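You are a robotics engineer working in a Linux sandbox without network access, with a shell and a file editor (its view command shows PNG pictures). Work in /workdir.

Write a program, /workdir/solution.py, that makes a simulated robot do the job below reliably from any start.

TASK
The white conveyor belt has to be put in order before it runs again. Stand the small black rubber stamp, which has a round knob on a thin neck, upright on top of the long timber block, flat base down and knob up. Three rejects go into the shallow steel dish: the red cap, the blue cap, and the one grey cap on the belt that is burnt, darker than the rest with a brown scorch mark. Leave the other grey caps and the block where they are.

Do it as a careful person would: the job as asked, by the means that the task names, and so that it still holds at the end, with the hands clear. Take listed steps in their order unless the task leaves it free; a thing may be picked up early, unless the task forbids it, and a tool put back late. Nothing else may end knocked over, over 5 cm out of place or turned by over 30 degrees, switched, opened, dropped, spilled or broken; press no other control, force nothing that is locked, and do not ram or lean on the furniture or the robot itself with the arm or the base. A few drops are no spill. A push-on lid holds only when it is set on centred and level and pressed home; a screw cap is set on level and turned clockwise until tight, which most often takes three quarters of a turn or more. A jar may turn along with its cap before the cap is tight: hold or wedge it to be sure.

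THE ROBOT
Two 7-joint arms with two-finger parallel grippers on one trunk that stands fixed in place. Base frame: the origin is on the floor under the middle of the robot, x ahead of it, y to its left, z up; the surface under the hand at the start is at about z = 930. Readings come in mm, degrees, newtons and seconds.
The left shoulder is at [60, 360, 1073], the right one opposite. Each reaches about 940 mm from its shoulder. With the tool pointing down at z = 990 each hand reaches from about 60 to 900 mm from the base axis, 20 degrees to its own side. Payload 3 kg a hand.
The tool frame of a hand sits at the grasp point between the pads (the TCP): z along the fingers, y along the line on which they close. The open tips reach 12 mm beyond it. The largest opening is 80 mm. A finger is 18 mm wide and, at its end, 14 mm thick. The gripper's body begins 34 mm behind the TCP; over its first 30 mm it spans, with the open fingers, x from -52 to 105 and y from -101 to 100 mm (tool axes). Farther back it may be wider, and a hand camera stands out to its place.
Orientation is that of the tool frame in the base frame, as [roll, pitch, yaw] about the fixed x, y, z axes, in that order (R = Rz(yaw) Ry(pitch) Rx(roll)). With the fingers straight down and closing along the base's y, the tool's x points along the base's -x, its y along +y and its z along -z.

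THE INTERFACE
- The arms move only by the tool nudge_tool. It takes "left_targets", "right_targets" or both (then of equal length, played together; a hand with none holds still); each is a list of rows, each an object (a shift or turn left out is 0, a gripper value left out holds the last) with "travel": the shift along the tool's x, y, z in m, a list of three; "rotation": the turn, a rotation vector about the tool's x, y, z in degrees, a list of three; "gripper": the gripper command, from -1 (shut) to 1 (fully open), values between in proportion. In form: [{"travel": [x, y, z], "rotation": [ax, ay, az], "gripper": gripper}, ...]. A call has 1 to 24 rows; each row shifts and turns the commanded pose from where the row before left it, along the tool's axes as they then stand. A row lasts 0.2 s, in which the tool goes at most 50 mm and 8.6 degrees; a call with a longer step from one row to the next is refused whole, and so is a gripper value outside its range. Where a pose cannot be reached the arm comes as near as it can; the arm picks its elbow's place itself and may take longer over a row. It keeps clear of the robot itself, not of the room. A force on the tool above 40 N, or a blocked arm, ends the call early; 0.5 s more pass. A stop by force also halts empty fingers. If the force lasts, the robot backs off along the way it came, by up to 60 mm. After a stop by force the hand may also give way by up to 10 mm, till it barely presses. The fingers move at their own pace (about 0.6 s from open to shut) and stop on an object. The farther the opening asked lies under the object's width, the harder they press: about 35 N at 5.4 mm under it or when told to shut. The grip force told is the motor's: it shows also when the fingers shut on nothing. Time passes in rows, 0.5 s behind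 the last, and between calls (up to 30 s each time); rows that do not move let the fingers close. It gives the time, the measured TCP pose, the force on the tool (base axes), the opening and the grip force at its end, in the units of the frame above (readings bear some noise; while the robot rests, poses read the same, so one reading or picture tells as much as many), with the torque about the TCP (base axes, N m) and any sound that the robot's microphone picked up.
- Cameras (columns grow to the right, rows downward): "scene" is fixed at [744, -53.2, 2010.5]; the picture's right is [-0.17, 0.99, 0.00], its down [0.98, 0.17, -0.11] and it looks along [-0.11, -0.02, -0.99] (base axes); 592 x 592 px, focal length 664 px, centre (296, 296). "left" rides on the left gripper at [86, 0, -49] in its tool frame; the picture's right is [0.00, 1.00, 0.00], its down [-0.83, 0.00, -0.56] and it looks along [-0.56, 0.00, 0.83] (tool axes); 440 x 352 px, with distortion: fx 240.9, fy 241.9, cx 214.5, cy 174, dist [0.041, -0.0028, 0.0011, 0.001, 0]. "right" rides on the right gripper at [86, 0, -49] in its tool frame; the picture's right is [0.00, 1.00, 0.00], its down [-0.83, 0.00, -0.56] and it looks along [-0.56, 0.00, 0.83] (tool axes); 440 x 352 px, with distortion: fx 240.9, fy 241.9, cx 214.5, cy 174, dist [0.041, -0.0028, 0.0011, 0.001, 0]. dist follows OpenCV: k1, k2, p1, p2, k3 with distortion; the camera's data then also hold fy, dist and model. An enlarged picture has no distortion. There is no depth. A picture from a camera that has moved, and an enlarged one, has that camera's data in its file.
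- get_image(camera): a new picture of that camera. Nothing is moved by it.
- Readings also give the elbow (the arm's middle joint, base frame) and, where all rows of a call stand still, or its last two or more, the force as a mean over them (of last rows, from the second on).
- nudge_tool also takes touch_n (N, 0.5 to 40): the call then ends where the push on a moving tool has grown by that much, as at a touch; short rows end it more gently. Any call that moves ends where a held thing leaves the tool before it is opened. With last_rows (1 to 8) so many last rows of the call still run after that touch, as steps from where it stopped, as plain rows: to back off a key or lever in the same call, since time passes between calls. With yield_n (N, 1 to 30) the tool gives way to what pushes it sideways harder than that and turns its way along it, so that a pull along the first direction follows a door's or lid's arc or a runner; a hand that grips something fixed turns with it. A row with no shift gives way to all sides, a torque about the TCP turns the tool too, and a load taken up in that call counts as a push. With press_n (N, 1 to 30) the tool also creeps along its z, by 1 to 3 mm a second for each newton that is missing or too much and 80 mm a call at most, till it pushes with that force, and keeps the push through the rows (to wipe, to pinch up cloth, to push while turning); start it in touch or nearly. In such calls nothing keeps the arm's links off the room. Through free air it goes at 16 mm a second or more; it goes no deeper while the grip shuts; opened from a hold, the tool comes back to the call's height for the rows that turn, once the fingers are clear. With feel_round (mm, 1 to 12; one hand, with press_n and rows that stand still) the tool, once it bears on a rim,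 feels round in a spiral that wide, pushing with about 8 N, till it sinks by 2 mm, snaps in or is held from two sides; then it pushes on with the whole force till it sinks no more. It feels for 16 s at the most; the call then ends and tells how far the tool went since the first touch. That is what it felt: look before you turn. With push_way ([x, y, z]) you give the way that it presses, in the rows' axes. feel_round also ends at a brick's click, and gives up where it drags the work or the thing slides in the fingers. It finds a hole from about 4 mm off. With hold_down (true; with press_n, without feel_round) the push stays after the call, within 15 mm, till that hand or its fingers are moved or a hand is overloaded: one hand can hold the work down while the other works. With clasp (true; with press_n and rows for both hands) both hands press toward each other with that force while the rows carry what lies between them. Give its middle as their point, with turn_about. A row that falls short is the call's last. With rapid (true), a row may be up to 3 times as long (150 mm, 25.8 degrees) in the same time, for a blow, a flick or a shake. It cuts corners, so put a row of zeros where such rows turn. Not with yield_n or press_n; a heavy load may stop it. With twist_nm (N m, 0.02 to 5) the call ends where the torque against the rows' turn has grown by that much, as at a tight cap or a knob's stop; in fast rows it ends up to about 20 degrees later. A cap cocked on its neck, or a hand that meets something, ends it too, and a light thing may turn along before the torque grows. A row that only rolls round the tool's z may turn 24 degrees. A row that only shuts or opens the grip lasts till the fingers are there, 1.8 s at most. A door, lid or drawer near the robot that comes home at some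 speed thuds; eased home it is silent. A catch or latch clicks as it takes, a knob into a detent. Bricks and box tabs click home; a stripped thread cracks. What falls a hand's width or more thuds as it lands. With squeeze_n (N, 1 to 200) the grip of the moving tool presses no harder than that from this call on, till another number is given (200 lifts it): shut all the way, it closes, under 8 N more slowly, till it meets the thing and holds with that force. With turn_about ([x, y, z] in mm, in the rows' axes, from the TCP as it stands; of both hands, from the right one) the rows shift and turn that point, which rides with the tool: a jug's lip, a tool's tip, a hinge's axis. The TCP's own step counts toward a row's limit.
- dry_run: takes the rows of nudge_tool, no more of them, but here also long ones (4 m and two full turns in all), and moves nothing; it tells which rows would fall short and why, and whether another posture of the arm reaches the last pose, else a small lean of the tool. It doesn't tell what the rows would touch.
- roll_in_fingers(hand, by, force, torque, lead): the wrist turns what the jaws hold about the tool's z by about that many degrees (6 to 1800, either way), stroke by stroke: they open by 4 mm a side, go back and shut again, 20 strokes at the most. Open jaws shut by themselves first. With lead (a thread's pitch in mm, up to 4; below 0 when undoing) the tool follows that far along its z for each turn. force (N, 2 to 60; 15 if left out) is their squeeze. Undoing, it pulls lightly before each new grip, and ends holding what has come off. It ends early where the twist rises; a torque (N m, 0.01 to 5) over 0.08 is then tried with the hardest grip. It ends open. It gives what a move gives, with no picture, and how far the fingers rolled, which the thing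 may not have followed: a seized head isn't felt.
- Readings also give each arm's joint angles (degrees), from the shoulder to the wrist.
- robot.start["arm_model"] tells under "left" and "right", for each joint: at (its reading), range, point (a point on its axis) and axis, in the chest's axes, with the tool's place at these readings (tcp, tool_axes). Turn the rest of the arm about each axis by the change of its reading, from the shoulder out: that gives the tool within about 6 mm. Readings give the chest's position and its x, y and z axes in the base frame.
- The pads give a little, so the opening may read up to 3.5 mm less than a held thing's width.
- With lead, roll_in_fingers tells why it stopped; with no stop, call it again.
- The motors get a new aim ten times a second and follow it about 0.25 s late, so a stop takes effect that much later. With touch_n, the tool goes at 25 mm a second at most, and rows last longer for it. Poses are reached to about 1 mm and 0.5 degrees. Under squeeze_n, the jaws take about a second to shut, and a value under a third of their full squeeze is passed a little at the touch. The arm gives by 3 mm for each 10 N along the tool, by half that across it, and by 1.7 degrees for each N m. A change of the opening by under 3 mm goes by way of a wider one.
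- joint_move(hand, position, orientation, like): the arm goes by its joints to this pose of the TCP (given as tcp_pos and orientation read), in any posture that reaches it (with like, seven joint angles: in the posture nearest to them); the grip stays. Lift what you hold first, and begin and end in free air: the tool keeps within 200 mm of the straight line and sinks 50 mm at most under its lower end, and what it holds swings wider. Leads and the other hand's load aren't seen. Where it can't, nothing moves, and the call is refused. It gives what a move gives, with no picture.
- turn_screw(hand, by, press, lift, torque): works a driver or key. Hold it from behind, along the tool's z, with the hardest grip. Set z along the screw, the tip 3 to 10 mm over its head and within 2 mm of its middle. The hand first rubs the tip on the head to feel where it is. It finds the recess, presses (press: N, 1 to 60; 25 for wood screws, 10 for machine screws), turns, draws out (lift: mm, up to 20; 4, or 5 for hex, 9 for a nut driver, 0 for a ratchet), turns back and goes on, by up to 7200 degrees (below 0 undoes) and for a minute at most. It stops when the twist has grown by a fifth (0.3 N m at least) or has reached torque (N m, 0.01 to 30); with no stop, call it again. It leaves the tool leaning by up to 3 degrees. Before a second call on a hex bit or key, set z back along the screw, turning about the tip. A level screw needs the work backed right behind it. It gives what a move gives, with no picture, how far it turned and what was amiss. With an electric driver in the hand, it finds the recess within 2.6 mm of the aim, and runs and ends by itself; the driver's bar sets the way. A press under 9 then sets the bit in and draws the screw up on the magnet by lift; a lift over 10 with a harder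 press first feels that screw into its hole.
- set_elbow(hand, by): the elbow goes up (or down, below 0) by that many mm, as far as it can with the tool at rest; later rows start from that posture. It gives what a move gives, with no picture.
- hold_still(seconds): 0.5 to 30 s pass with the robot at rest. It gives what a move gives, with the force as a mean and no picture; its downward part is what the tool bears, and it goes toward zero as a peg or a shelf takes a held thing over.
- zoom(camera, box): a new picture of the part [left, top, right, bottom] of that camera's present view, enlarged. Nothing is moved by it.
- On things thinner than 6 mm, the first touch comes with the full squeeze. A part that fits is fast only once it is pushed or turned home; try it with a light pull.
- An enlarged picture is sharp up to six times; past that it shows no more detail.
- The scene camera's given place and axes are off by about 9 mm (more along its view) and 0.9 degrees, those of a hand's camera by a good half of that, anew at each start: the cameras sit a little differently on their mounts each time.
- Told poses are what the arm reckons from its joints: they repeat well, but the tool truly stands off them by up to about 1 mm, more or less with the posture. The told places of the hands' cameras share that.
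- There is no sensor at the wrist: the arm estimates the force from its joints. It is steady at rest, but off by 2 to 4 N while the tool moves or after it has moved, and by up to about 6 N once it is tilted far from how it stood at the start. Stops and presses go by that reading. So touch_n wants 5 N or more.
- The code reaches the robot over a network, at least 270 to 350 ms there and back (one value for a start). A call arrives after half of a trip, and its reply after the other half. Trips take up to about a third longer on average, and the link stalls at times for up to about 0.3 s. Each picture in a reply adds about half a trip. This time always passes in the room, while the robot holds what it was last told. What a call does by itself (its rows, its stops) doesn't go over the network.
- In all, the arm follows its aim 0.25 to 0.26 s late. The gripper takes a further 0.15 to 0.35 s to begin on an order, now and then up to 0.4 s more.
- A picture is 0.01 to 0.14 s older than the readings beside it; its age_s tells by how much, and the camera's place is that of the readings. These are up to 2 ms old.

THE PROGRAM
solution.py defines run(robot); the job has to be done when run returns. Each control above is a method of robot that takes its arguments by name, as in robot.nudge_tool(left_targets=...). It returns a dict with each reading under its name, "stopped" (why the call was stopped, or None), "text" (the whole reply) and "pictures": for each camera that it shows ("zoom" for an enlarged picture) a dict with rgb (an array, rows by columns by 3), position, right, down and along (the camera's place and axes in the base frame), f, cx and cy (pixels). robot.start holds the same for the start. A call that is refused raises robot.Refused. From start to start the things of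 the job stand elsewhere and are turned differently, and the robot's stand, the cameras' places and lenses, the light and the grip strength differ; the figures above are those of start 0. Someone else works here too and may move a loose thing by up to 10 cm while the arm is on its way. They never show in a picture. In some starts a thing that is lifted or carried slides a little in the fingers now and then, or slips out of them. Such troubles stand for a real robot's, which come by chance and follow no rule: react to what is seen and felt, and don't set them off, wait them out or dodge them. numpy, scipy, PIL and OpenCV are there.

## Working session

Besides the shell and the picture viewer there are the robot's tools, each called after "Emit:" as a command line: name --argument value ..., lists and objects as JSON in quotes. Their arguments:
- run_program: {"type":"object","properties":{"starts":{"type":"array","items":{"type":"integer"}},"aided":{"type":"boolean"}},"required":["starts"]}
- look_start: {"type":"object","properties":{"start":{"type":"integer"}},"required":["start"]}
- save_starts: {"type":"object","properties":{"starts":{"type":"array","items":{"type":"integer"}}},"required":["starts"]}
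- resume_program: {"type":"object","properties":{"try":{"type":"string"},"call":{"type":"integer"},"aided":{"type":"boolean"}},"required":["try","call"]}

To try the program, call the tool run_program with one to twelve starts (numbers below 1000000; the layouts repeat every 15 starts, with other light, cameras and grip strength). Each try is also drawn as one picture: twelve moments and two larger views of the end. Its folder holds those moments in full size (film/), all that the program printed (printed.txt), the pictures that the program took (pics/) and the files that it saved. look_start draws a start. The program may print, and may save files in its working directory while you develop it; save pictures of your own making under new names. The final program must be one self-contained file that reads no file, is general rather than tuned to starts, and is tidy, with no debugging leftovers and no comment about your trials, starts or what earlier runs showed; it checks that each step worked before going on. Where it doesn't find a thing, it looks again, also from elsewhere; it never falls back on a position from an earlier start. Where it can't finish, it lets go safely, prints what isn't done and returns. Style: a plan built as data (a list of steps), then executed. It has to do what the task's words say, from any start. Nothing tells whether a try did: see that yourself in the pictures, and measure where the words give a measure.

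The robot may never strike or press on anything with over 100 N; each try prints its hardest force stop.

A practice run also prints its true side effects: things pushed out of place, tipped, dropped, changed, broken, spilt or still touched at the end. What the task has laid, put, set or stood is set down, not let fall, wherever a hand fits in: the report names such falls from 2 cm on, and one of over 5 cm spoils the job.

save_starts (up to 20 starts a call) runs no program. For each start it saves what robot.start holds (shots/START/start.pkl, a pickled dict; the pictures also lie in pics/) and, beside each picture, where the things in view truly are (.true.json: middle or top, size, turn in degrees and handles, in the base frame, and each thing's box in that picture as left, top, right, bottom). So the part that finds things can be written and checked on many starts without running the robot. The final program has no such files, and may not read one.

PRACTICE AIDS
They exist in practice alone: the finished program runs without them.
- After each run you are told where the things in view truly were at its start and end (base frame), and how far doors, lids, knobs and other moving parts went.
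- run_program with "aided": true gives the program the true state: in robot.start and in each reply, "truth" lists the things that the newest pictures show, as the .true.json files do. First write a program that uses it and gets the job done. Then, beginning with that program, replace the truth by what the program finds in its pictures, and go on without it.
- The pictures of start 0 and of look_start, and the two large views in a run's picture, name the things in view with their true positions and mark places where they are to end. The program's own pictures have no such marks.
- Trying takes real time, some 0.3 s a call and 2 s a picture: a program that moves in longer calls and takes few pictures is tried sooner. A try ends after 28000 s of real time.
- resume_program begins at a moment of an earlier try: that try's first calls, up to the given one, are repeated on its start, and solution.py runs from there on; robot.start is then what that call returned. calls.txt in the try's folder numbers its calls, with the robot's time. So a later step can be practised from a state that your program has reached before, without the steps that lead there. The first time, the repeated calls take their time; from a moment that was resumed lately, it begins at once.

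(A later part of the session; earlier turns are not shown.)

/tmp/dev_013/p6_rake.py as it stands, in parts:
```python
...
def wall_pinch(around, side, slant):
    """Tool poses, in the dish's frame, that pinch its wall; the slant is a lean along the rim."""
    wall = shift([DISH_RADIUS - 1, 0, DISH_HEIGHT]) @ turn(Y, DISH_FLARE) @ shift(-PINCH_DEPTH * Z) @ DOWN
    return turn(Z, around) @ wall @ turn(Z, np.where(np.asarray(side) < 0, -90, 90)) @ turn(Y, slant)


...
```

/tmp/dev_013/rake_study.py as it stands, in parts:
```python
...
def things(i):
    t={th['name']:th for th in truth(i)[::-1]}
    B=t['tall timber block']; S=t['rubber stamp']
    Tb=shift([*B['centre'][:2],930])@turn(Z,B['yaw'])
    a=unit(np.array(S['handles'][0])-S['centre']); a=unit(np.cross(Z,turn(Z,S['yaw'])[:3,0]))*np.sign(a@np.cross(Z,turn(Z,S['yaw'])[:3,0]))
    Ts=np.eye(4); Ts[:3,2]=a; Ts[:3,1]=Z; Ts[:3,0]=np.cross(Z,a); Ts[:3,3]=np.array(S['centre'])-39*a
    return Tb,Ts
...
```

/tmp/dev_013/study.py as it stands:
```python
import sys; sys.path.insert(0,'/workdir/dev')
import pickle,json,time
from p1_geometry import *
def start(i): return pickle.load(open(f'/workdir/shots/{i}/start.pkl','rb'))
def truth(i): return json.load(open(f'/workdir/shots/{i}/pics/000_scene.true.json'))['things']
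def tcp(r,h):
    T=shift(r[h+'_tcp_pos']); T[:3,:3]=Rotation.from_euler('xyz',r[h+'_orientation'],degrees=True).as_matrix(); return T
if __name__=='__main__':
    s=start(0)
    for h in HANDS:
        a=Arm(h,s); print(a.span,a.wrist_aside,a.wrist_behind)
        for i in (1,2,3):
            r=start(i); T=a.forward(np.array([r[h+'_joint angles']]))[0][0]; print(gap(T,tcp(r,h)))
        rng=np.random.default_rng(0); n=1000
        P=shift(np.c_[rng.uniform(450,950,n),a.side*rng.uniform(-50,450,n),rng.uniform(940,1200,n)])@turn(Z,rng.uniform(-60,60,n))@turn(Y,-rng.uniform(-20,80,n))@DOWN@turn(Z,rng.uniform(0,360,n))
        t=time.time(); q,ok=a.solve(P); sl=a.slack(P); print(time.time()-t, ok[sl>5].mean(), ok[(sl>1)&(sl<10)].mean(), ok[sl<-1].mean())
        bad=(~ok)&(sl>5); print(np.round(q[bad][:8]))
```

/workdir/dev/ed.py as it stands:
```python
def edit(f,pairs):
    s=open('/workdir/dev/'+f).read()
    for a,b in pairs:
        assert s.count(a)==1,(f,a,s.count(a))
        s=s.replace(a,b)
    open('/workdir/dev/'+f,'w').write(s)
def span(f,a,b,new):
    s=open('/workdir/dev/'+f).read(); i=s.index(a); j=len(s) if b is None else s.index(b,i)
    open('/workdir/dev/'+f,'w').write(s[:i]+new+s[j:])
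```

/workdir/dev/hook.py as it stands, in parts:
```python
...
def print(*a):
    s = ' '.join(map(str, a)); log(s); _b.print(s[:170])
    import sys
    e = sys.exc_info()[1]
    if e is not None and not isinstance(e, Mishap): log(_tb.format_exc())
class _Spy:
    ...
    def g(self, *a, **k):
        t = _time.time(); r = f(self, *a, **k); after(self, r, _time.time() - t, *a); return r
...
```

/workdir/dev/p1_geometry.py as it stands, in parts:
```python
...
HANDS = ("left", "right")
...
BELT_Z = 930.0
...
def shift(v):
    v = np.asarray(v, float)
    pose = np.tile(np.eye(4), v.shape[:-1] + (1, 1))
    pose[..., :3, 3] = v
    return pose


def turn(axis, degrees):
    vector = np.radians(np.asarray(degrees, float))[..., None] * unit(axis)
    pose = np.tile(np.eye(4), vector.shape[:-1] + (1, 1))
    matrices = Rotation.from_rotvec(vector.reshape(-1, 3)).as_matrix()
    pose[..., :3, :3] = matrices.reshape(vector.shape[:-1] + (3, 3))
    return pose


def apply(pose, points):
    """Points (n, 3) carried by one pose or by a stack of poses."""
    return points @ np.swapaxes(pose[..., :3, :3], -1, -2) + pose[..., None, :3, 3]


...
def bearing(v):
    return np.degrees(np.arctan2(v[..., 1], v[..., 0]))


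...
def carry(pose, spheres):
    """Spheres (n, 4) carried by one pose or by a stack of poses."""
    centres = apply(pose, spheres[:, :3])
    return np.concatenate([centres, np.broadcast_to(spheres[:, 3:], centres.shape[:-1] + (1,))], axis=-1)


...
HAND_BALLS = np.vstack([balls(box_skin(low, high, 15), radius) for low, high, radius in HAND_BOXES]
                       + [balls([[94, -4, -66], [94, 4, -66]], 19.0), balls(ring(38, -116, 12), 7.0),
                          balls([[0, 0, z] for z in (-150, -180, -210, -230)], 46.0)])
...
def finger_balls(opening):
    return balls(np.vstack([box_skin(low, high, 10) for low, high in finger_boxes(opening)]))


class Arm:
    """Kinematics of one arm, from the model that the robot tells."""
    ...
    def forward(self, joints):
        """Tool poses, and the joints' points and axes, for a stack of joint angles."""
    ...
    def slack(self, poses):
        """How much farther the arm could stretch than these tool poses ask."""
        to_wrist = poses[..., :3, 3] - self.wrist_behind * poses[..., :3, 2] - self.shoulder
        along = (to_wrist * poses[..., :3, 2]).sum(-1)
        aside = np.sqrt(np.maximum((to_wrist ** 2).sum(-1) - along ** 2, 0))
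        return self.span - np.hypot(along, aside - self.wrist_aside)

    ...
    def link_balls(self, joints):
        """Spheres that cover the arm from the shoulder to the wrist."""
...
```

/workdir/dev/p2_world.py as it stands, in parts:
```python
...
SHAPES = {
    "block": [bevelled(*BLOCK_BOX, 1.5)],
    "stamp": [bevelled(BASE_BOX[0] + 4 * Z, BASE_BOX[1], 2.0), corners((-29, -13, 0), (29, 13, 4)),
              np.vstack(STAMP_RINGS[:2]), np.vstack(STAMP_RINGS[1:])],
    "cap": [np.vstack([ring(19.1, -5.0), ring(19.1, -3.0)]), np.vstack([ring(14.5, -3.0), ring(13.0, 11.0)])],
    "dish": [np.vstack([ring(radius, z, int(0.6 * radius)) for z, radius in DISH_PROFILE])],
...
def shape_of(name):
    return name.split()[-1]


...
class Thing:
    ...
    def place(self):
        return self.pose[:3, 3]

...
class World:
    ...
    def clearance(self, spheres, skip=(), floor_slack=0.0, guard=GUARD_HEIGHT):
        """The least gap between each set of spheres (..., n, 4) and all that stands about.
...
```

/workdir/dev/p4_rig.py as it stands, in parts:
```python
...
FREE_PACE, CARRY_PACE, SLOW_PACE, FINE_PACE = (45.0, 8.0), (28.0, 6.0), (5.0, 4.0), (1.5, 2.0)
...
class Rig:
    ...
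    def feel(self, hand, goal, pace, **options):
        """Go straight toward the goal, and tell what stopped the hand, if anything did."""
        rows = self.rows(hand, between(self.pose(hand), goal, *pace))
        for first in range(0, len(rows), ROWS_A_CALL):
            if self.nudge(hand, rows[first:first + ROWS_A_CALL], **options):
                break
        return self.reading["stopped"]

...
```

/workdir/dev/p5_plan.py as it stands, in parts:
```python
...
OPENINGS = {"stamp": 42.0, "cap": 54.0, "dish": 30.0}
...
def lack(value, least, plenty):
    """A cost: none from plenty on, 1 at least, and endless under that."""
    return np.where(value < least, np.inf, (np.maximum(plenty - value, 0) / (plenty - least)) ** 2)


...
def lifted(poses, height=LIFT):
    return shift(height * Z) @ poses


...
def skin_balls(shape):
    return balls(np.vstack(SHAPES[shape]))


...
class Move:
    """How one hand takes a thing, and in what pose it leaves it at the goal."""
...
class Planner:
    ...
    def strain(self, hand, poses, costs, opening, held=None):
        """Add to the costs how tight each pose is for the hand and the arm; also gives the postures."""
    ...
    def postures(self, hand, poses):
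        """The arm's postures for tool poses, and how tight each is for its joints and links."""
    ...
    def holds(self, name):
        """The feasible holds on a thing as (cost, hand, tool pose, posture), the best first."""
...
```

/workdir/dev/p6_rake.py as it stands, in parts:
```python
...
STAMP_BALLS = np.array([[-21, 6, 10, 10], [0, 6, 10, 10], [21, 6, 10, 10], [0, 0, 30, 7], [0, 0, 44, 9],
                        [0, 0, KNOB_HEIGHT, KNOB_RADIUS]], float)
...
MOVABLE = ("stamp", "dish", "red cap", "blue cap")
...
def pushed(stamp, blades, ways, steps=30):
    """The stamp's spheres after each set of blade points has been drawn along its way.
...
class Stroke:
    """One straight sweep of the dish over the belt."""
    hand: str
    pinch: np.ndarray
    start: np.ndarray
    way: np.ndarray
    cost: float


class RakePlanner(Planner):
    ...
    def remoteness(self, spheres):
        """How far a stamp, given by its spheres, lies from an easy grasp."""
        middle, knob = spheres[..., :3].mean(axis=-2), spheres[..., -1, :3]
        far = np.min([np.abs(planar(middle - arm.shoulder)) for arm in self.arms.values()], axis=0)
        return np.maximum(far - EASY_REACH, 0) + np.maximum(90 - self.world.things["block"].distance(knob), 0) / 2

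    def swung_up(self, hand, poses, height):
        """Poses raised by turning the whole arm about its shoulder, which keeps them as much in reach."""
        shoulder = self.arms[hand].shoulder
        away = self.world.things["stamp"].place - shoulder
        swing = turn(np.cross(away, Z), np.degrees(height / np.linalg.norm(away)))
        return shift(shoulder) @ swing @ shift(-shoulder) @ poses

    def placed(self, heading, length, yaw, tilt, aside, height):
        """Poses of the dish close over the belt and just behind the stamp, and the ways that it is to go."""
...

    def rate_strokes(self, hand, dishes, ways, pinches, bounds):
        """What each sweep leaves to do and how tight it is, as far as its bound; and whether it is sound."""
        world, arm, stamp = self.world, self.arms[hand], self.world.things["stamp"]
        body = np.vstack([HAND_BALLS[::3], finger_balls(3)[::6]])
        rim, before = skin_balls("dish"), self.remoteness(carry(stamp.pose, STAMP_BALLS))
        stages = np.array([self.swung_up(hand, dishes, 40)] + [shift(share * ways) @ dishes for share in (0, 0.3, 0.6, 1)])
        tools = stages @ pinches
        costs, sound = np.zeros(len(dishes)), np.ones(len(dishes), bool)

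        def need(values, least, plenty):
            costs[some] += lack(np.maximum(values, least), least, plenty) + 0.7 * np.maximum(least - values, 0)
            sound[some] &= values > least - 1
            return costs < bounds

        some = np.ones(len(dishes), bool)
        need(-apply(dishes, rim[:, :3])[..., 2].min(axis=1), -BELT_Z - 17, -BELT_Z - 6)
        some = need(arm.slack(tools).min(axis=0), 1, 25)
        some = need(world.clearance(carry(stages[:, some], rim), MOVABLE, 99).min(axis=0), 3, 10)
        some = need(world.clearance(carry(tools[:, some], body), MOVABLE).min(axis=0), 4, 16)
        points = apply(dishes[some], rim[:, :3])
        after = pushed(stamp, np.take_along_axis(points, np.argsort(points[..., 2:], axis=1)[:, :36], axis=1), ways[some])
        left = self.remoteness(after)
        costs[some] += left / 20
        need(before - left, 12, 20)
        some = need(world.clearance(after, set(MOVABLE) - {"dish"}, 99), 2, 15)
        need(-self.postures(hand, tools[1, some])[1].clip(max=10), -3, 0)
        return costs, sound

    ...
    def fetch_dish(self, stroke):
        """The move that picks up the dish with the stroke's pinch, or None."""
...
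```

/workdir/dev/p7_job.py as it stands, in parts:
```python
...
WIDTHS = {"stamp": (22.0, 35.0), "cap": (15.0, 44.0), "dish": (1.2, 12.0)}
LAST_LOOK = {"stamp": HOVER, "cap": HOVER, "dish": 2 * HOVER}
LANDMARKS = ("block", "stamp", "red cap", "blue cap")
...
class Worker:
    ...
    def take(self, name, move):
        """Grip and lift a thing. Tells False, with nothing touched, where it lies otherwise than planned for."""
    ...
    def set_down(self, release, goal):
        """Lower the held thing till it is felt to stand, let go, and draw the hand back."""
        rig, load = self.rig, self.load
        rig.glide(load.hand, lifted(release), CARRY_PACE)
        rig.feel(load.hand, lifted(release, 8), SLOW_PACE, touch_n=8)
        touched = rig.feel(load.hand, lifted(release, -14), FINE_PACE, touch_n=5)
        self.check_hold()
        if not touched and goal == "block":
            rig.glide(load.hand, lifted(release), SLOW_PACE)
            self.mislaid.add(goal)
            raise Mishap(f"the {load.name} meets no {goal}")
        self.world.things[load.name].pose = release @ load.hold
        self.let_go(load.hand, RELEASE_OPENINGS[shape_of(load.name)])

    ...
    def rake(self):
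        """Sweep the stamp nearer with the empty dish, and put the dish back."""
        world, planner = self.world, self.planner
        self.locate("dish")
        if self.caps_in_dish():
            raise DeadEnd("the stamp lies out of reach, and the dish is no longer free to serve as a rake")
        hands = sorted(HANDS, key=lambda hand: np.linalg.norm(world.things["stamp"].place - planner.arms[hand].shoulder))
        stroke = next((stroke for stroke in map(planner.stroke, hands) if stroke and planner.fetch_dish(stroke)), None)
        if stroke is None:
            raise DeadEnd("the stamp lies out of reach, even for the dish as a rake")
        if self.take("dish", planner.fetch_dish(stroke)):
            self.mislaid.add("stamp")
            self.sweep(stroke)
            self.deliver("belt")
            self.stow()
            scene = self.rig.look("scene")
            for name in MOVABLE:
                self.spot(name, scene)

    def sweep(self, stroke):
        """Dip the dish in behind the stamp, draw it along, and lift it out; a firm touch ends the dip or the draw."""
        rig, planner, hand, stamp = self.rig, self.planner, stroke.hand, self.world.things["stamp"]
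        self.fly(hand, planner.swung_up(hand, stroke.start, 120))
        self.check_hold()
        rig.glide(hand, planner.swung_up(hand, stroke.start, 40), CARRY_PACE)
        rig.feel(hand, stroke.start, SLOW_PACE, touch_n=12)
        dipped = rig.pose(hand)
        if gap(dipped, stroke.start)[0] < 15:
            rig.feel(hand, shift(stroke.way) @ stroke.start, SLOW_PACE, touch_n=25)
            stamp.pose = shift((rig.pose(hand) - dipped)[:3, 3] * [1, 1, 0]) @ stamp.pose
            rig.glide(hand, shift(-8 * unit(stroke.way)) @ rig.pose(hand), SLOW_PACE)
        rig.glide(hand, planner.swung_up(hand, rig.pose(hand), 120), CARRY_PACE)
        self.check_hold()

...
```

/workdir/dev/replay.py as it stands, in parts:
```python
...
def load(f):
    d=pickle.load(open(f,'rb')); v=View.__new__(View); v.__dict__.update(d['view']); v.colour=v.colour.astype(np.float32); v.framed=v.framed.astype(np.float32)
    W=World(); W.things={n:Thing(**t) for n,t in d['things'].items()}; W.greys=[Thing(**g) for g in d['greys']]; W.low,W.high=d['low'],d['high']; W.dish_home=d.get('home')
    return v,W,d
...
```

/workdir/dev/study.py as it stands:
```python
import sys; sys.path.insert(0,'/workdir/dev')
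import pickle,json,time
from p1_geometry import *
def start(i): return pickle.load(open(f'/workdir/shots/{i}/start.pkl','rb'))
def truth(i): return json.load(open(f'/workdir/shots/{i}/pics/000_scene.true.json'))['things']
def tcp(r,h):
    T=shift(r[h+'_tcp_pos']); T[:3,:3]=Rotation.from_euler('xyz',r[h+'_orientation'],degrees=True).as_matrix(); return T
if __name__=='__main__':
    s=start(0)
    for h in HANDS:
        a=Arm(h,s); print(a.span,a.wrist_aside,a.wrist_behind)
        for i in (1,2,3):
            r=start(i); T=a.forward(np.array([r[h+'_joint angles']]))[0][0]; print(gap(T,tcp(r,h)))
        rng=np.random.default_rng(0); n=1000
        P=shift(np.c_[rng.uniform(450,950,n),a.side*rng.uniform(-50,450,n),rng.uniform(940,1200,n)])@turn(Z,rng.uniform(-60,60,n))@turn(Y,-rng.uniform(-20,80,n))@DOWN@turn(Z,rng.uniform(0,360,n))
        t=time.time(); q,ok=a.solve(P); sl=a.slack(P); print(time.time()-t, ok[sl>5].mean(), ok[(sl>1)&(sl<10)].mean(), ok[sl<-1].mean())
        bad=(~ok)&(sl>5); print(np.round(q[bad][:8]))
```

Emit:
run_program --starts '[30,31,32,33,34,35,36,38,40,43,44,37]'

```text
start 30: the program ran to its end; ended at 302 s after 152 calls; force stops 0; side effects: none; picture: runs/019_start30/film.png
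truly, at the start (base frame, mm): rubber stamp middle [769.0, 129.0, 945.0], turned -171.0 degrees; tall timber block middle [785.0, 34.0, 975.0], turned -171.0 degrees; moulded cap middle [697.0, -118.0, 941.0], turned 37.0 degrees; steel parts dish middle [472.0, -367.0, 951.0], turned 146.0 degrees; moulded cap middle [548.0, 214.0, 941.0], turned -95.0 degrees; burnt cap middle [717.0, -283.0, 942.0], turned 150.0 degrees; moulded cap middle [713.0, -377.0, 942.0], turned 170.0 degrees
truly, at the end (base frame, mm): rubber stamp middle [787.0, 31.0, 1059.0], turned 13.0 degrees; tall timber block middle [785.0, 34.0, 975.0], turned -171.0 degrees; moulded cap middle [456.0, -395.0, 955.0], turned 37.0 degrees; steel parts dish middle [472.0, -367.0, 951.0], turned 146.0 degrees; moulded cap middle [504.0, -367.0, 955.0], turned -94.0 degrees; burnt cap middle [451.0, -349.0, 956.0], turned 103.0 degrees
truly, parts that move: conveyor emergency stop slides from 0 (shut) to 8 (open) mm: 0 at the start, 0 to 0 on the way, 0 at the end
All done.

start 31: the program ran to its end; ended at 479 s after 222 calls; force stops 0; side effects: none; picture: runs/019_start31/film.png
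truly, at the start (base frame, mm): rubber stamp middle [985.0, 99.0, 945.0], turned 41.0 degrees; tall timber block middle [921.0, 172.0, 975.0], turned 41.0 degrees; moulded cap middle [796.0, -9.0, 941.0], turned -47.0 degrees; steel parts dish middle [718.0, -200.0, 951.0], turned -9.0 degrees; moulded cap middle [707.0, 72.0, 941.0], turned -71.0 degrees; burnt cap middle [867.0, -233.0, 942.0], turned 150.0 degrees
truly, at the end (base frame, mm): rubber stamp middle [923.0, 172.0, 1059.0], turned 41.0 degrees; tall timber block middle [921.0, 172.0, 975.0], turned 41.0 degrees; moulded cap middle [695.0, -229.0, 956.0], turned -64.0 degrees; steel parts dish middle [712.0, -203.0, 951.0], turned -16.0 degrees; moulded cap middle [744.0, -202.0, 955.0], turned -71.0 degrees; burnt cap middle [696.0, -173.0, 956.0], turned 90.0 degrees
truly, parts that move: conveyor emergency stop slides from 0 (shut) to 8 (open) mm: 0 at the start, 0 to 0 on the way, 0 at the end
All done.

start 32: the program ran to its end; ended at 320 s after 160 calls; force stops 0; side effects: none; picture: runs/019_start32/film.png
truly, at the start (base frame, mm): rubber stamp middle [878.0, -122.0, 945.0], turned 13.0 degrees; tall timber block middle [857.0, -27.0, 975.0], turned 13.0 degrees; moulded cap middle [640.0, -77.0, 941.0], turned -120.0 degrees; steel parts dish middle [500.0, -457.0, 951.0], turned -4.0 degrees; moulded cap middle [636.0, 217.0, 941.0], turned -27.0 degrees; burnt cap middle [817.0, -283.0, 942.0], turned 150.0 degrees
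truly, at the end (base frame, mm): rubber stamp middle [799.0, -39.0, 1059.0], turned 163.0 degrees; tall timber block middle [857.0, -27.0, 975.0], turned 13.0 degrees; moulded cap middle [537.0, -457.0, 956.0], turned -157.0 degrees; steel parts dish middle [500.0, -457.0, 951.0], turned -4.0 degrees; moulded cap middle [462.0, -457.0, 955.0], turned 75.0 degrees; burnt cap middle [501.0, -455.0, 956.0], turned 144.0 degrees
truly, parts that move: conveyor emergency stop slides from 0 (shut) to 8 (open) mm: 0 at the start, 0 to 0 on the way, 0 at the end
All done.

start 33: the program ran to its end; ended at 280 s after 139 calls; force stops 0; side effects: none; picture: runs/019_start33/film.png
truly, at the start (base frame, mm): rubber stamp middle [758.0, -36.0, 945.0], turned -62.0 degrees; tall timber block middle [843.0, 10.0, 975.0], turned -62.0 degrees; moulded cap middle [567.0, -153.0, 941.0], turned -78.0 degrees; steel parts dish middle [510.0, -337.0, 951.0], turned -50.0 degrees; moulded cap middle [475.0, 155.0, 941.0], turned -75.0 degrees; burnt cap middle [717.0, -283.0, 942.0], turned 150.0 degrees
truly, at the end (base frame, mm): rubber stamp middle [845.0, 10.0, 1059.0], turned 98.0 degrees; tall timber block middle [843.0, 10.0, 975.0], turned -62.0 degrees; moulded cap middle [542.0, -338.0, 955.0], turned -97.0 degrees; steel parts dish middle [510.0, -337.0, 951.0], turned -50.0 degrees; moulded cap middle [495.0, -310.0, 955.0], turned -175.0 degrees; burnt cap middle [495.0, -366.0, 956.0], turned -150.0 degrees
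truly, parts that move: conveyor emergency stop slides from 0 (shut) to 8 (open) mm: 0 at the start, 0 to 0 on the way, 0 at the end
All done.

start 34: the program ran to its end; ended at 355 s after 168 calls; force stops 0; side effects: none; picture: runs/019_start34/film.png
truly, at the start (base frame, mm): rubber stamp middle [574.0, -99.0, 945.0], turned -3.0 degrees; tall timber block middle [579.0, -3.0, 976.0], turned -4.0 degrees; moulded cap middle [627.0, -95.0, 941.0], turned -118.0 degrees; steel parts dish middle [627.0, -444.0, 951.0], turned 73.0 degrees; moulded cap middle [704.0, 245.0, 941.0], turned -162.0 degrees; burnt cap middle [867.0, -233.0, 942.0], turned 150.0 degrees
truly, at the end (base frame, mm): rubber stamp middle [608.0, -5.0, 1059.0], turned -154.0 degrees; tall timber block middle [579.0, -3.0, 976.0], turned -4.0 degrees; moulded cap middle [614.0, -468.0, 955.0], turned -170.0 degrees; steel parts dish middle [627.0, -444.0, 951.0], turned 74.0 degrees; moulded cap middle [611.0, -417.0, 955.0], turned 139.0 degrees; burnt cap middle [659.0, -443.0, 956.0], turned 129.0 degrees
truly, parts that move: conveyor emergency stop slides from 0 (shut) to 8 (open) mm: 0 at the start, 0 to 0 on the way, 0 at the end
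All done.

start 35: the program ran to its end; ended at 549 s after 237 calls; force stops 0; side effects: none; picture: runs/019_start35/film.png
truly, at the start (base frame, mm): rubber stamp middle [994.0, 147.0, 945.0], turned 64.0 degrees; tall timber block middle [907.0, 190.0, 975.0], turned 64.0 degrees; moulded cap middle [612.0, -87.0, 941.0], turned 46.0 degrees; steel parts dish middle [598.0, -373.0, 951.0], turned 51.0 degrees; moulded cap middle [573.0, 50.0, 941.0], turned -70.0 degrees; burnt cap middle [817.0, -283.0, 942.0], turned 150.0 degrees
truly, at the end (base frame, mm): rubber stamp middle [908.0, 191.0, 1059.0], turned 54.0 degrees; tall timber block middle [907.0, 190.0, 975.0], turned 64.0 degrees; moulded cap middle [577.0, -348.0, 955.0], turned -13.0 degrees; steel parts dish middle [596.0, -373.0, 951.0], turned 50.0 degrees; moulded cap middle [626.0, -375.0, 955.0], turned -90.0 degrees; burnt cap middle [577.0, -401.0, 956.0], turned -147.0 degrees
truly, parts that move: conveyor emergency stop slides from 0 (shut) to 8 (open) mm: 0 at the start, 0 to 0 on the way, 0 at the end
Trying to stand the stamp on the block: the stamp lies out of reach, even for the dish as a rake
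All done.

start 36: the program ran to its end; ended at 353 s after 180 calls; force stops 0; side effects: none; picture: runs/019_start36/film.png
truly, at the start (base frame, mm): rubber stamp middle [686.0, 61.0, 945.0], turned 169.0 degrees; tall timber block middle [667.0, -34.0, 975.0], turned 169.0 degrees; moulded cap middle [730.0, -175.0, 941.0], turned 6.0 degrees; steel parts dish middle [760.0, -487.0, 951.0], turned 94.0 degrees; moulded cap middle [928.0, 191.0, 941.0], turned -17.0 degrees; burnt cap middle [917.0, -283.0, 942.0], turned 150.0 degrees
truly, at the end (base frame, mm): rubber stamp middle [666.0, -35.0, 1059.0], turned 139.0 degrees; tall timber block middle [667.0, -34.0, 975.0], turned 169.0 degrees; moulded cap middle [743.0, -517.0, 955.0], turned 6.0 degrees; steel parts dish middle [760.0, -487.0, 951.0], turned 94.0 degrees; moulded cap middle [791.0, -487.0, 955.0], turned 63.0 degrees; burnt cap middle [747.0, -461.0, 956.0], turned 97.0 degrees
truly, parts that move: conveyor emergency stop slides from 0 (shut) to 8 (open) mm: 0 at the start, 0 to 0 on the way, 0 at the end
All done.

start 38: the program ran to its end; ended at 339 s after 170 calls; force stops 0; side effects: none; picture: runs/019_start38/film.png
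truly, at the start (base frame, mm): rubber stamp middle [645.0, 252.0, 945.0], turned -123.0 degrees; tall timber block middle [726.0, 199.0, 975.0], turned -123.0 degrees; moulded cap middle [630.0, -107.0, 941.0], turned 49.0 degrees; steel parts dish middle [717.0, -341.0, 951.0], turned -88.0 degrees; moulded cap middle [893.0, 180.0, 941.0], turned 53.0 degrees; burnt cap middle [867.0, -233.0, 942.0], turned 150.0 degrees
truly, at the end (base frame, mm): rubber stamp middle [745.0, 221.0, 1059.0], turned 37.0 degrees; tall timber block middle [726.0, 199.0, 975.0], turned -123.0 degrees; moulded cap middle [705.0, -315.0, 956.0], turned -5.0 degrees; steel parts dish middle [717.0, -341.0, 951.0], turned -88.0 degrees; moulded cap middle [752.0, -340.0, 955.0], turned 32.0 degrees; burnt cap middle [707.0, -360.0, 955.0], turned -134.0 degrees
truly, parts that move: belt speed dial turns from 0 (shut) to 120 (open) degrees: 0 at the start, 0 to 0 on the way, 0 at the end; belt direction switch turns from 0 (shut) to 90 (open) degrees: 0 at the start, 0 to 0 on the way, 0 at the end; conveyor emergency stop slides from 0 (shut) to 8 (open) mm: 0 at the start, 0 to 0 on the way, 0 at the end; conveyor power switch turns from 0 (shut) to 90 (open) degrees: 0 at the start, 0 to 0 on the way, 0 at the end
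All done.

start 40: the program ran to its end; ended at 654 s after 285 calls; force stops 0; side effects: none; picture: runs/019_start40/film.png
truly, at the start (base frame, mm): rubber stamp middle [1001.0, 59.0, 945.0], turned 56.0 degrees; tall timber block middle [921.0, 113.0, 975.0], turned 56.0 degrees; moulded cap middle [630.0, 96.0, 941.0], turned -144.0 degrees; steel parts dish middle [621.0, -222.0, 951.0], turned -106.0 degrees; moulded cap middle [603.0, 350.0, 941.0], turned 13.0 degrees; burnt cap middle [817.0, -233.0, 942.0], turned 150.0 degrees; moulded cap middle [813.0, -327.0, 942.0], turned 170.0 degrees
truly, at the end (base frame, mm): rubber stamp middle [922.0, 113.0, 1059.0], turned 76.0 degrees; tall timber block middle [920.0, 113.0, 975.0], turned 56.0 degrees; moulded cap middle [655.0, -220.0, 955.0], turned -145.0 degrees; steel parts dish middle [623.0, -220.0, 951.0], turned -109.0 degrees; moulded cap middle [607.0, -195.0, 955.0], turned 113.0 degrees; burnt cap middle [616.0, -242.0, 956.0], turned -176.0 degrees
truly, parts that move: conveyor emergency stop slides from 0 (shut) to 8 (open) mm: 0 at the start, 0 to 0 on the way, 0 at the end
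All done.

start 43: the program ran to its end; ended at 526 s after 239 calls; force stops 0; side effects: none; picture: runs/019_start43/film.png
truly, at the start (base frame, mm): rubber stamp middle [882.0, 74.0, 945.0], turned 91.0 degrees; tall timber block middle [785.0, 73.0, 975.0], turned 91.0 degrees; moulded cap middle [654.0, -59.0, 941.0], turned -87.0 degrees; steel parts dish middle [514.0, -179.0, 951.0], turned -107.0 degrees; moulded cap middle [600.0, 198.0, 941.0], turned -150.0 degrees; burnt cap middle [767.0, -133.0, 942.0], turned 150.0 degrees
truly, at the end (base frame, mm): rubber stamp middle [785.0, 72.0, 1059.0], turned 115.0 degrees; tall timber block middle [785.0, 73.0, 975.0], turned 91.0 degrees; moulded cap middle [536.0, -265.0, 955.0], turned -86.0 degrees; steel parts dish middle [500.0, -270.0, 951.0], turned -117.0 degrees; moulded cap middle [482.0, -243.0, 955.0], turned 150.0 degrees; burnt cap middle [487.0, -298.0, 955.0], turned 147.0 degrees
truly, parts that move: conveyor emergency stop slides from 0 (shut) to 8 (open) mm: 0 at the start, 0 to 0 on the way, 0 at the end
Trying to stand the stamp on the block: the fingers shut to 0 mm on the dish
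Trying to stand the stamp on the block: the left hand has lost what it held
All done.

start 44: the program ran to its end; ended at 354 s after 181 calls; force stops 0; side effects: none; picture: runs/019_start44/film.png
truly, at the start (base frame, mm): rubber stamp middle [850.0, 287.0, 945.0], turned -169.0 degrees; tall timber block middle [868.0, 192.0, 975.0], turned -169.0 degrees; moulded cap middle [741.0, 68.0, 941.0], turned 38.0 degrees; steel parts dish middle [762.0, -271.0, 951.0], turned 55.0 degrees; moulded cap middle [796.0, 349.0, 941.0], turned -19.0 degrees; burnt cap middle [917.0, -233.0, 942.0], turned 150.0 degrees
truly, at the end (base frame, mm): rubber stamp middle [869.0, 193.0, 1059.0], turned 155.0 degrees; tall timber block middle [868.0, 192.0, 975.0], turned -169.0 degrees; moulded cap middle [795.0, -270.0, 955.0], turned -3.0 degrees; steel parts dish middle [762.0, -271.0, 951.0], turned 55.0 degrees; moulded cap middle [747.0, -242.0, 955.0], turned -117.0 degrees; burnt cap middle [748.0, -296.0, 956.0], turned 50.0 degrees
truly, parts that move: belt speed dial turns from 0 (shut) to 120 (open) degrees: 0 at the start, 0 to 0 on the way, 0 at the end; belt direction switch turns from 0 (shut) to 90 (open) degrees: 0 at the start, 0 to 0 on the way, 0 at the end; conveyor power switch turns from 0 (shut) to 90 (open) degrees: 0 at the start, 0 to 0 on the way, 0 at the end; conveyor emergency stop slides from 0 (shut) to 8 (open) mm: 0 at the start, 0 to 0 on the way, 0 at the end
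All done.

start 37: the program ran to its end; ended at 277 s after 138 calls; force stops 0; side effects: none; picture: runs/019_start37/film.png
truly, at the start (base frame, mm): rubber stamp middle [820.0, 272.0, 945.0], turned -118.0 degrees; tall timber block middle [905.0, 226.0, 975.0], turned -118.0 degrees; moulded cap middle [605.0, 103.0, 941.0], turned -72.0 degrees; steel parts dish middle [682.0, -361.0, 951.0], turned -159.0 degrees; moulded cap middle [685.0, 144.0, 941.0], turned -87.0 degrees; burnt cap middle [867.0, -233.0, 942.0], turned 150.0 degrees
truly, at the end (base frame, mm): rubber stamp middle [906.0, 227.0, 1059.0], turned 102.0 degrees; tall timber block middle [905.0, 226.0, 975.0], turned -118.0 degrees; moulded cap middle [667.0, -331.0, 955.0], turned -92.0 degrees; steel parts dish middle [682.0, -361.0, 951.0], turned -159.0 degrees; moulded cap middle [715.0, -361.0, 955.0], turned -125.0 degrees; burnt cap middle [663.0, -395.0, 956.0], turned 32.0 degrees
truly, parts that move: conveyor emergency stop slides from 0 (shut) to 8 (open) mm: 0 at the start, 0 to 0 on the way, 0 at the end
All done.
```

```bash
cd /workdir/runs; for s in 35 43 40; do echo == $s; grep -v "spot \(red\|blue\|burnt\)" 019_start$s/log.txt | cut -c1-150 | awk '/take red cap/{exit}1'; done; grep -c refused 019_*/log.txt | tr '\n' ' '; grep -h real 019_*/log.txt | tr '\n' ' '
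```

```text
== 35
48: stroke left way [-77. -95.] cost 11.7 slack 8 51s
48: stroke right None 48s
48: Trying to stand the stamp on the block: the stamp lies out of reach, even for the dish as a rake
48: stroke left way [ -71. -140.] cost 10.1 slack 16 26s
48: take dish left belt 3.6
53:   spot dish left [ 598 -373  930] flat 0.91 yaw 0
57:   held 4.9
65:   rake {'touch_n': 12} False [2.9 0.9] [-0.8, 0.1, 2.5]
67:   rake {'touch_n': 25} False [1.7 0.4] [-2.3, 3.8, 3.6]
78:   let go dish [-0.  1.  6.] 4.8
85:   spot stamp scene [946  23 945] lyin 1.00
85:   spot dish scene [ 602 -376  930] flat 0.56 yaw 0
85: stroke left way [ -79. -149.] cost 8.7 slack 15 22s
85: take dish left belt 1.2
91:   spot dish left [ 603 -376  930] flat 0.69 yaw 0
95:   held 2.7
101:   rake {'touch_n': 12} False [0.8 0.3] [0.4, 0.5, -3.5]
103:   rake {'touch_n': 25} False [2.1 0.7] [1.0, 1.8, 0.1]
112:   let go dish [0.2 0.6 4.6] 2.7
120:   spot stamp scene [865 -87 945] lyin 0.97
120:   spot dish scene [ 593 -375  930] flat 0.57 yaw -0
120: take stamp right belt 5.9
126:   spot stamp right [864 -86 945] lyin 0.83
130:   held 28.4
135:   let go stamp [ 0.1 -0.2  2. ] 28.4
139:   spot stamp right [671   0 945] lyin 0.86
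139: take stamp left block 1.6
148:   spot stamp left [670  -1 945] lyin 0.97
152:   held 28.7
161:   let go stamp [ 0.9  0.5 -0.6] 28.7
165:   spot stamp left -
170:   spot stamp left [ 908  190 1020] stan 0.97
== 43
48: stroke left way [-49. 209.] cost 3.3 slack 26 52s
48: take dish left belt 0.0
54:   spot dish left [ 512 -179  930] flat 0.76 yaw 0
57: Trying to stand the stamp on the block: the fingers shut to 0 mm on the dish
63:   spot dish left [ 498 -275  930] flat 0.85 yaw 0
63: stroke left way [-41. 214.] cost 3.8 slack 23 24s
63: take dish left belt 3.0
73:   spot dish left [ 498 -275  930] flat 0.85 yaw 0
77:   held 2.5
87:   rake {'touch_n': 12} False [5.7 1.4] [0.8, 1.1, 2.8]
89:   rake {'touch_n': 25} False [2.6 0.7] [0.1, -0.8, -2.1]
99: Trying to stand the stamp on the block: the left hand has lost what it held
107:   spot stamp left [848 211 945] lyin 0.85
107: take stamp left block 1.9
113:   spot stamp left [847 211 945] lyin 0.74
117:   held 28.4
125:   let go stamp [ 0.2 -0.7  3.6] 28.4
129:   spot stamp left [ 784   71 1020] stan 0.93
135:   spot dish left [ 494 -223  930] flat 0.77 yaw -0
135: take dish right belt 0.0
145:   spot dish right [ 494 -223  930] flat 0.77 yaw -0
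149:   held 3.2
154:   let go dish [ 0.3 -0.6  4.1] 3.2
158:   spot dish right [ 502 -267  930] flat 0.39 yaw -0
== 40
47: stroke left way [ -98. -145.] cost 15.2 slack 1 50s
47: take dish left belt 0.8
54:   spot dish left [ 619 -224  930] flat 0.82 yaw 0
58:   held 4.0
66:   rake {'touch_n': 12} False [1.5 0.5] [1.7, 0.3, -2.1]
68:   rake {'touch_n': 25} False [2.1 0.5] [-0.6, 0.7, -3.2]
79:   let go dish [1.9 0.7 7. ] 3.2
87:   spot stamp scene [961   4 945] lyin 0.95
87:   spot dish scene [ 623 -223  930] flat 0.54 yaw -0
87: stroke left way [ -65. -127.] cost 11.7 slack 8 22s
87: take dish left belt 1.6
94:   spot dish left [ 626 -221  930] flat 0.63 yaw -0
98:   held 3.2
105:   rake {'touch_n': 12} False [4.3 1.2] [1.3, -0.8, 4.0]
107:   rake {'touch_n': 25} False [7.7 1.4] [1.2, 4.9, 4.6]
118:   let go dish [ 1.7  0.2 11.6] 2.9
126:   spot stamp scene [ 934 -105  945] lyin 0.90
126:   spot dish scene [ 625 -226  930] flat 0.53 yaw 0
126: stroke right way [-203.  -86.] cost 1.5 slack 23 18s
126: take dish right belt 0.0
132:   spot dish right [ 627 -229  930] flat 0.59 yaw 0
136:   held 2.5
143:   rake {'touch_n': 12} False [0.6 0.2] [-2.1, -0.1, -0.3]
145:   rake {'touch_n': 25} True [80.6  0.1] [-0.1, 0.8, 0.2]
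156:   let go dish [0.3 0.1 4. ] 2.5
164:   spot stamp scene [ 855 -168  945] lyin 0.90
164:   spot dish scene [ 621 -220  930] flat 0.55 yaw -0
164: take stamp right belt 2.2
169:   spot stamp right [ 856 -170  945] lyin 0.96
173:   held 28.4
178:   let go stamp [-0.4  0.2 -0.9] 28.4
182:   spot stamp right [620 -50 945] lyin 0.95
182: take stamp left block 0.4
191:   spot stamp left [620 -50 945] lyin 0.87
195:   held 29.2
203:   let go stamp [-0.7  0.2 -0.6] 29.2
207:   spot stamp left -
210:   spot stamp left [ 921  114 1020] stan 0.92
019_start30/log.txt:0 019_start31/log.txt:4 019_start32/log.txt:0 019_start33/log.txt:0 019_start34/log.txt:0 019_start35/log.txt:0 019_start36/log.txt:0 019_start37/log.txt:0 019_start38/log.txt:0 019_start40/log.txt:0 019_start43/log.txt:0 019_start44/log.txt:0 152: real 642 s 218: real 996 s 160: real 659 s 139: real 595 s 168: real 725 s 237: real 1093 s 180: real 768 s 138: real 638 s 170: real 715 s 285: real 1156 s 239: real 973 s 181: real 752 s 
```

```bash
cd /workdir/dev; cat > /tmp/t2.py <<'E'
from replay import *
from study import start
tr=pickle.load(open('/workdir/runs/019_start40/trace.pkl','rb'))
v,W,d=load('/workdir/runs/019_start40/view132.pkl'); arm=Arm('right',start(10))
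print({n:t.place for n,t in W.things.items()},[g.place[:2] for g in W.greys])
for n,name,r in tr:
    if 141<=n<=147:
        j=np.array(r['right_joint angles']); T=arm.forward(j[None])[0][0]
        print(n,name,r['right_tcp_pos'],r['right_contact_force'],j,str(r['stopped'])[:40],'links',W.clearance(arm.link_balls(j[None]),guard=30),'hand',W.clearance(carry(T,HAND_BALLS),['dish']).round(1))
E
./py /tmp/t2.py; cat ../runs/019_start31/log.txt | head -30 | cut -c1-120
```

```text
{'block': array([922.8, 113.2, 930. ]), 'stamp': array([ 934.2, -104.6,  945. ]), 'red cap': array([629.6,  96.9, 941.3]), 'blue cap': array([603.3, 352.6, 941.3]), 'dish': array([ 625.2, -225.8,  930. ]), 'burnt cap': array([ 818.4, -231.3,  941.3])} [array([1148.2, -125.8]), array([1038.7, -287.2]), array([ 813.7, -329.2]), array([1035.6, -218.2]), array([ 921.1, -320.3]), array([1147.4, -213.7]), array([1035.2, -128.7]), array([ 918.8, -215.3])]
141 nudge_tool [916.6, -40.2, 1168.2] [-2.8, -0.8, -0.6] [  0.   58.4  44.8  51.2  50.6  12.3 -50.1] None links [47.] hand 155.5
142 nudge_tool [920.4, -38.0, 1087.4] [-3.6, -0.8, -1.2] [  0.8  63.   42.9  51.7  49.8  12.2 -48.8] None links [47.] hand 38.4
143 nudge_tool [920.0, -38.2, 1048.5] [-2.1, -0.1, -0.3] [  0.7  65.6  43.1  51.7  50.   12.2 -49.6] None links [26.4] hand 25.8
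144 nudge_tool [812.9, -83.1, 1047.8] [-2.0, -0.8, -1.1] [-31.5  68.4  81.8  90.1  64.  -11.2 -86.9] None links [47.] hand 46.0
145 nudge_tool [791.2, -92.4, 1047.3] [-0.1, 0.8, 0.2] [-36.2  73.7  88.4  96.1  61.4 -17.  -89.6] stopped in row 7 (right hand): the arm w links [47.] hand 47.6
146 nudge_tool [797.9, -89.2, 1050.3] [-4.0, -1.5, -0.8] [-34.9  72.   86.7  94.3  62.  -15.4 -88.8] None links [47.] hand 48.1
147 nudge_tool [792.2, -90.3, 1170.0] [-2.1, -1.5, -1.7] [-37.8  65.1  92.8  95.2  59.5 -14.4 -85.1] None links [47.] hand 155.5
46:   spot burnt cap scene -
47:   spot burnt cap scene -
48:   spot burnt cap scene [ 868 -233  941] flat 0.89
48: stroke left way [-155. -142.] cost 10.2 slack 1 41s
48: take dish left belt 1.6
53:   spot dish left [ 719 -202  930] flat 0.83 yaw 0
57:   held 3.2
59:    [refused] joint_move it found no way there; nothing moved
59:    [refused] joint_move it found no way there; nothing moved
59:    [refused] joint_move it found no way there; nothing moved
59:    [refused] joint_move it found no way there; nothing moved
64:   rake {'touch_n': 12} False [1.7 0.1] [3.6, -0.3, 3.7]
66:   rake {'touch_n': 25} False [1.3 0.2] [1.8, 0.2, -1.5]
75:   let go dish [-0.5 -1.   3.4] 3.2
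82:   spot stamp scene [939 101 945] lyin 0.85
82:   spot dish scene [ 716 -202  930] flat 0.69 yaw -0
82:   spot red cap scene [797  -9 941] flat 1.00
82:   spot blue cap scene [707  73 941] flat 1.00
82: stroke left way [-172. -149.] cost 3.1 slack 13 17s
82: take dish left belt 0.0
87:   spot dish left [ 716 -202  930] flat 0.69 yaw -0
91:   held 2.5
97:   rake {'touch_n': 12} False [0.3 0.3] [1.6, 0.9, 0.5]
99:   rake {'touch_n': 25} False [3.3 0.4] [1.6, -0.4, -1.4]
108:   let go dish [-0.4  0.   4.1] 2.5
115:   spot stamp scene [778 -26 945] lyin 0.93
115:   spot dish scene [ 713 -203  930] flat 0.70 yaw 0
115:   spot red cap scene [685 -53 941] flat 0.95
115:   spot blue cap scene [707  73 941] flat 1.00
115: take stamp left block 1.5
```

```bash
cd /workdir/dev; python3 - <<'E'
from ed import *
span('p6_rake.py','    def rate_strokes',None,'''    def pinch_costs(self, hand, side, slant):
        """Tool poses all round the dish that pinch it in one manner, and how tight each is to take and to put back."""
        dish, pinches = self.world.things["dish"].pose, wall_pinch(np.arange(0, 360, 5), side, slant)
        costs = np.zeros(len(pinches))
        for place in (dish, self.world.dish_home):
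            costs = self.strain(hand, place @ pinches, costs, OPENINGS["dish"], "dish")[0]
        return dish @ pinches, costs

    def rate_strokes(self, hand, dishes, ways, pinches, costs, bounds):
        """Add to the costs what each sweep leaves to do and how tight it is; also tells which are sound.

        A sweep is rated no further once its cost is past its bound.
        """
        world, arm, stamp = self.world, self.arms[hand], self.world.things["stamp"]
        body = np.vstack([HAND_BALLS[::3], finger_balls(3)[::6]])
        rim, before = skin_balls("dish"), self.remoteness(carry(stamp.pose, STAMP_BALLS))
        stages = np.array([self.swung_up(hand, dishes, 40)] + [shift(part * ways) @ dishes for part in (0, 0.3, 0.6, 1)])
        tools = stages @ pinches
        sound, some = np.ones(len(dishes), bool), np.ones(len(dishes), bool)

        def need(values, least, plenty):
            costs[some] += lack(np.maximum(values, least), least, plenty) + 0.7 * np.maximum(least - values, 0)
            sound[some] &= values > least - 1
            return costs < bounds

        need(-apply(dishes, rim[:, :3])[..., 2].min(axis=1), -BELT_Z - 17, -BELT_Z - 6)
        some = need(arm.slack(tools).min(axis=0), 1, 25)
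        some = need(world.clearance(carry(stages[:, some], rim), MOVABLE, 99).min(axis=0), 3, 10)
        some = need(world.clearance(carry(tools[:, some], body), MOVABLE).min(axis=0), 4, 16)
        points = apply(dishes[some], rim[:, :3])
        blades = np.take_along_axis(points, np.argsort(points[..., 2:], axis=1)[:, :36], axis=1)
        after = pushed(stamp, blades, ways[some])
        left = self.remoteness(after)
        costs[some] += left / 20
        need(before - left, 12, 20)
        some = need(world.clearance(after, set(MOVABLE) - {"dish"}, 99), 2, 15)
        for stage in (1, -1):
            some = need(-self.postures(hand, tools[stage, some])[1].clip(max=10), -3, 0)
        return costs, sound

    def stroke(self, hand):
        """The best sweep that a search finds for a hand, or None.

        The search breeds from the best sweeps so far, in separate families for each way that the dish faces.
        A sweep is told by its heading and length, the dish's yaw, tilt, offset and height, and the pinch.
        """
        inward = bearing(self.arms[hand].shoulder - self.world.things["stamp"].place)
        low, high = np.transpose([(inward - 110, inward + 110), (50, 240), (0, 359), (0, 135), (-80, 80), (5, 17),
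                                  (60, 300), (-1, 1), (-45, 45)])
        slants = np.arange(-45, 46, 15)
        fetching = [[min(self.pinch_costs(hand, side, slant)[1].min(), 40) for slant in slants] for side in (-1, 1)]

        def family(numbers):
            return (numbers[:, 2] // 60).astype(int) + 6 * (numbers[:, 7] > 0) + 12 * (numbers[:, 0] > inward)

        best, costs, bounds, found = np.empty((0, len(low))), np.empty(0), np.full(24, 60.0), None
        for spread in [None] * 10 + list(np.geomspace(0.2, 0.005, 40)):
            if spread is None:
                numbers = self.chance.uniform(low, high, (1500, len(low)))
            elif len(best):
                numbers = np.repeat(best, 1200 // len(best), axis=0)
                numbers += spread * (high - low) * self.chance.laplace(0, 0.4, numbers.shape)
            else:
                break
            numbers = numbers.clip(low, high)
            (dishes, ways), pinches = self.placed(*numbers.T[:6]), wall_pinch(*numbers.T[6:])
            fetch = np.where(numbers[:, 7] < 0, *(np.interp(numbers[:, 8], slants, row) for row in fetching))
            more, sound = self.rate_strokes(hand, dishes, ways, pinches, fetch / 4, bounds[family(numbers)])
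            kept = more < bounds[family(numbers)]
            at = np.where(kept & sound, more, np.inf).argmin()
            if kept[at] and sound[at] and (found is None or more[at] < found.cost):
                grasps, tightness = self.pinch_costs(hand, *numbers[at, 7:])
                if np.isfinite(tightness.min()):
                    move = Move(hand, "belt", grasps[tightness.argmin()], self.world.dish_home, tightness.min())
                    found = Stroke(move, dishes[at] @ pinches[at], ways[at], more[at])
            best, costs = np.vstack([best, numbers[kept]]), np.r_[costs, more[kept]]
            for kind in np.unique(family(best)):
                bounds[kind] = min(np.sort(costs[family(best) == kind])[:4][-1], costs.min() + 100 * (spread or 1) + 3)
            kept = costs <= bounds[family(best)]
            best, costs = best[kept], costs[kept]
        return found
''')
edit('p6_rake.py',[('''    """One straight sweep of the dish over the belt."""
    hand: str
    pinch: np.ndarray
''','''    """One straight sweep of the dish over the belt, and the move that fetches the dish for it."""
    fetch: Move
''')])
edit('p7_job.py',[
("next((stroke for stroke in map(planner.stroke, hands) if stroke and planner.fetch_dish(stroke)), None)","next(filter(None, map(planner.stroke, hands)), None)"),
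('self.take("dish", planner.fetch_dish(stroke))','self.take("dish", stroke.fetch)'),
("self.planner, stroke.hand, self","self.planner, stroke.fetch.hand, self"),
("""        rig.feel(load.hand, lifted(release, 8), SLOW_PACE, touch_n=8)
        touched = rig.feel(load.hand, lifted(release, -14), FINE_PACE, touch_n=5)
""","""        force = SEATING[shape_of(load.name)]
        rig.feel(load.hand, lifted(release, 8), SLOW_PACE, touch_n=force + 3)
        touched = rig.feel(load.hand, lifted(release, -14), FINE_PACE, touch_n=force)
"""),
('''LAST_LOOK =''','''SEATING = {"stamp": 5.0, "cap": 5.0, "dish": 9.0}
LAST_LOOK ='''),
])
E
cat > rtest.py <<'E'
from replay import *
from study import start
def after(P,s):
    W=P.world; st=W.things['stamp']; D=s.start@np.linalg.inv(s.fetch.grasp)@W.things['dish'].pose
    pts=apply(D,SHAPES['dish'][0]); pts=pts[np.argsort(pts[:,2])[:36]]
    a=pushed(st,pts[None],s.way[None])[0]; b=carry(st.pose,STAMP_BALLS)
    ang=bearing(a[-1]-a[1])-bearing(b[-1]-b[1])
    return shift(a[1,:3])@turn(Z,ang)@shift(-b[1,:3])@st.pose
for i in map(int,sys.argv[1:]):
    v,W,d=load(sorted(f for f in glob.glob(f'/workdir/runs/019_start{i}/view*.pkl') if int(f[-7:-4])>50)[0]); P=RakePlanner({h:Arm(h,start(i%15)) for h in HANDS},W)
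    P.chance=np.random.default_rng(int(time.time()))
    for k in range(6):
        t=time.time(); hand=min(HANDS,key=lambda h:np.linalg.norm(W.things['stamp'].place-P.arms[h].shoulder)); s=P.stroke(hand)
        if s is None: print(i,'none %.0fs'%(time.time()-t)); break
        W.things['stamp'].pose=after(P,s); h=P.holds('stamp')
        print(i,hand,'cost %.1f fetch %.1f slack %.0f'%(s.cost,s.fetch.cost,P.arms[hand].slack(s.start)),'way',s.way,'->',W.things['stamp'].place,'hold',h and (round(float(h[0][0]),1),h[0][1]),'%.0fs'%(time.time()-t),flush=True)
        if h: break
E
(./py rtest.py 35 43 35 > /tmp/a.txt & ./py rtest.py 40 31 > /tmp/b.txt; wait); cat /tmp/a.txt /tmp/b.txt
```

```text
35 left cost 11.5 fetch 3.7 slack 11 way [ -64.6 -129.7    0. ] -> [941.8 111.  945. ] hold [] 32s
35 left cost 10.0 fetch 1.4 slack 11 way [ -79.7 -162.9    0. ] -> [909.   73.9 945. ] hold [] 32s
35 left cost 6.1 fetch 1.7 slack 12 way [-112.6 -206.9    0. ] -> [903.4  17.  945. ] hold (2.4, 'right') 30s
43 left cost 3.7 fetch 0.0 slack 21 way [-27.2 208.9   0. ] -> [881.7 184.7 945. ] hold (0.4, 'left') 40s
35 left cost 11.1 fetch 3.9 slack 14 way [ -63.9 -124.5    0. ] -> [936.9 107.1 945. ] hold [] 33s
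35 left cost 10.3 fetch 4.0 slack 12 way [ -61.1 -122.4    0. ] -> [923.1  74.9 945. ] hold [] 35s
35 left cost 9.2 fetch 3.3 slack 11 way [ -76.2 -153.7    0. ] -> [899.9  54.  945. ] hold [] 34s
35 left cost 7.9 fetch 1.8 slack 10 way [ -72.4 -150.8    0. ] -> [882.7  18.1 945. ] hold [] 33s
35 left cost 1.1 fetch 1.3 slack 15 way [-214.4   16.     0. ] -> [864.4  28.6 945. ] hold [] 27s
35 left cost 1.1 fetch 1.7 slack 21 way [-203.2  -85.5    0. ] -> [842.5  45.  945. ] hold (2.7, 'right') 25s
40 left cost 14.7 fetch 0.6 slack 2 way [ -71.  -105.5    0. ] -> [941.7  32.7 945. ] hold [] 33s
40 left cost 13.5 fetch 0.0 slack 2 way [-106.3 -180.     0. ] -> [937.   -7.1 945. ] hold [] 33s
40 right cost 8.6 fetch 0.0 slack 24 way [-69.5 -28.9   0. ] -> [927.3 -10.6 945. ] hold [] 34s
40 right cost 9.4 fetch 0.0 slack 25 way [-52.  -6.   0.] -> [899.8  -5.9 945. ] hold [] 35s
40 right cost 1.8 fetch 0.0 slack 21 way [-198.6 -105.4    0. ] -> [887.6   4.9 945. ] hold [] 41s
40 left cost 0.1 fetch 0.0 slack 25 way [-190.3  -66.     0. ] -> [846.1 -52.  945. ] hold (0.0, 'right') 30s
31 left cost 11.5 fetch 1.9 slack 10 way [-114.  -100.4    0. ] -> [933.8 115.9 945. ] hold [] 34s
31 left cost 7.3 fetch 0.0 slack 10 way [-158.8 -141.3    0. ] -> [928.8  75.3 945. ] hold [] 38s
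31 left cost 0.4 fetch 0.0 slack 17 way [-205.2  -15.2    0. ] -> [764.8  16.7 945. ] hold (1.6, 'left') 30s
```

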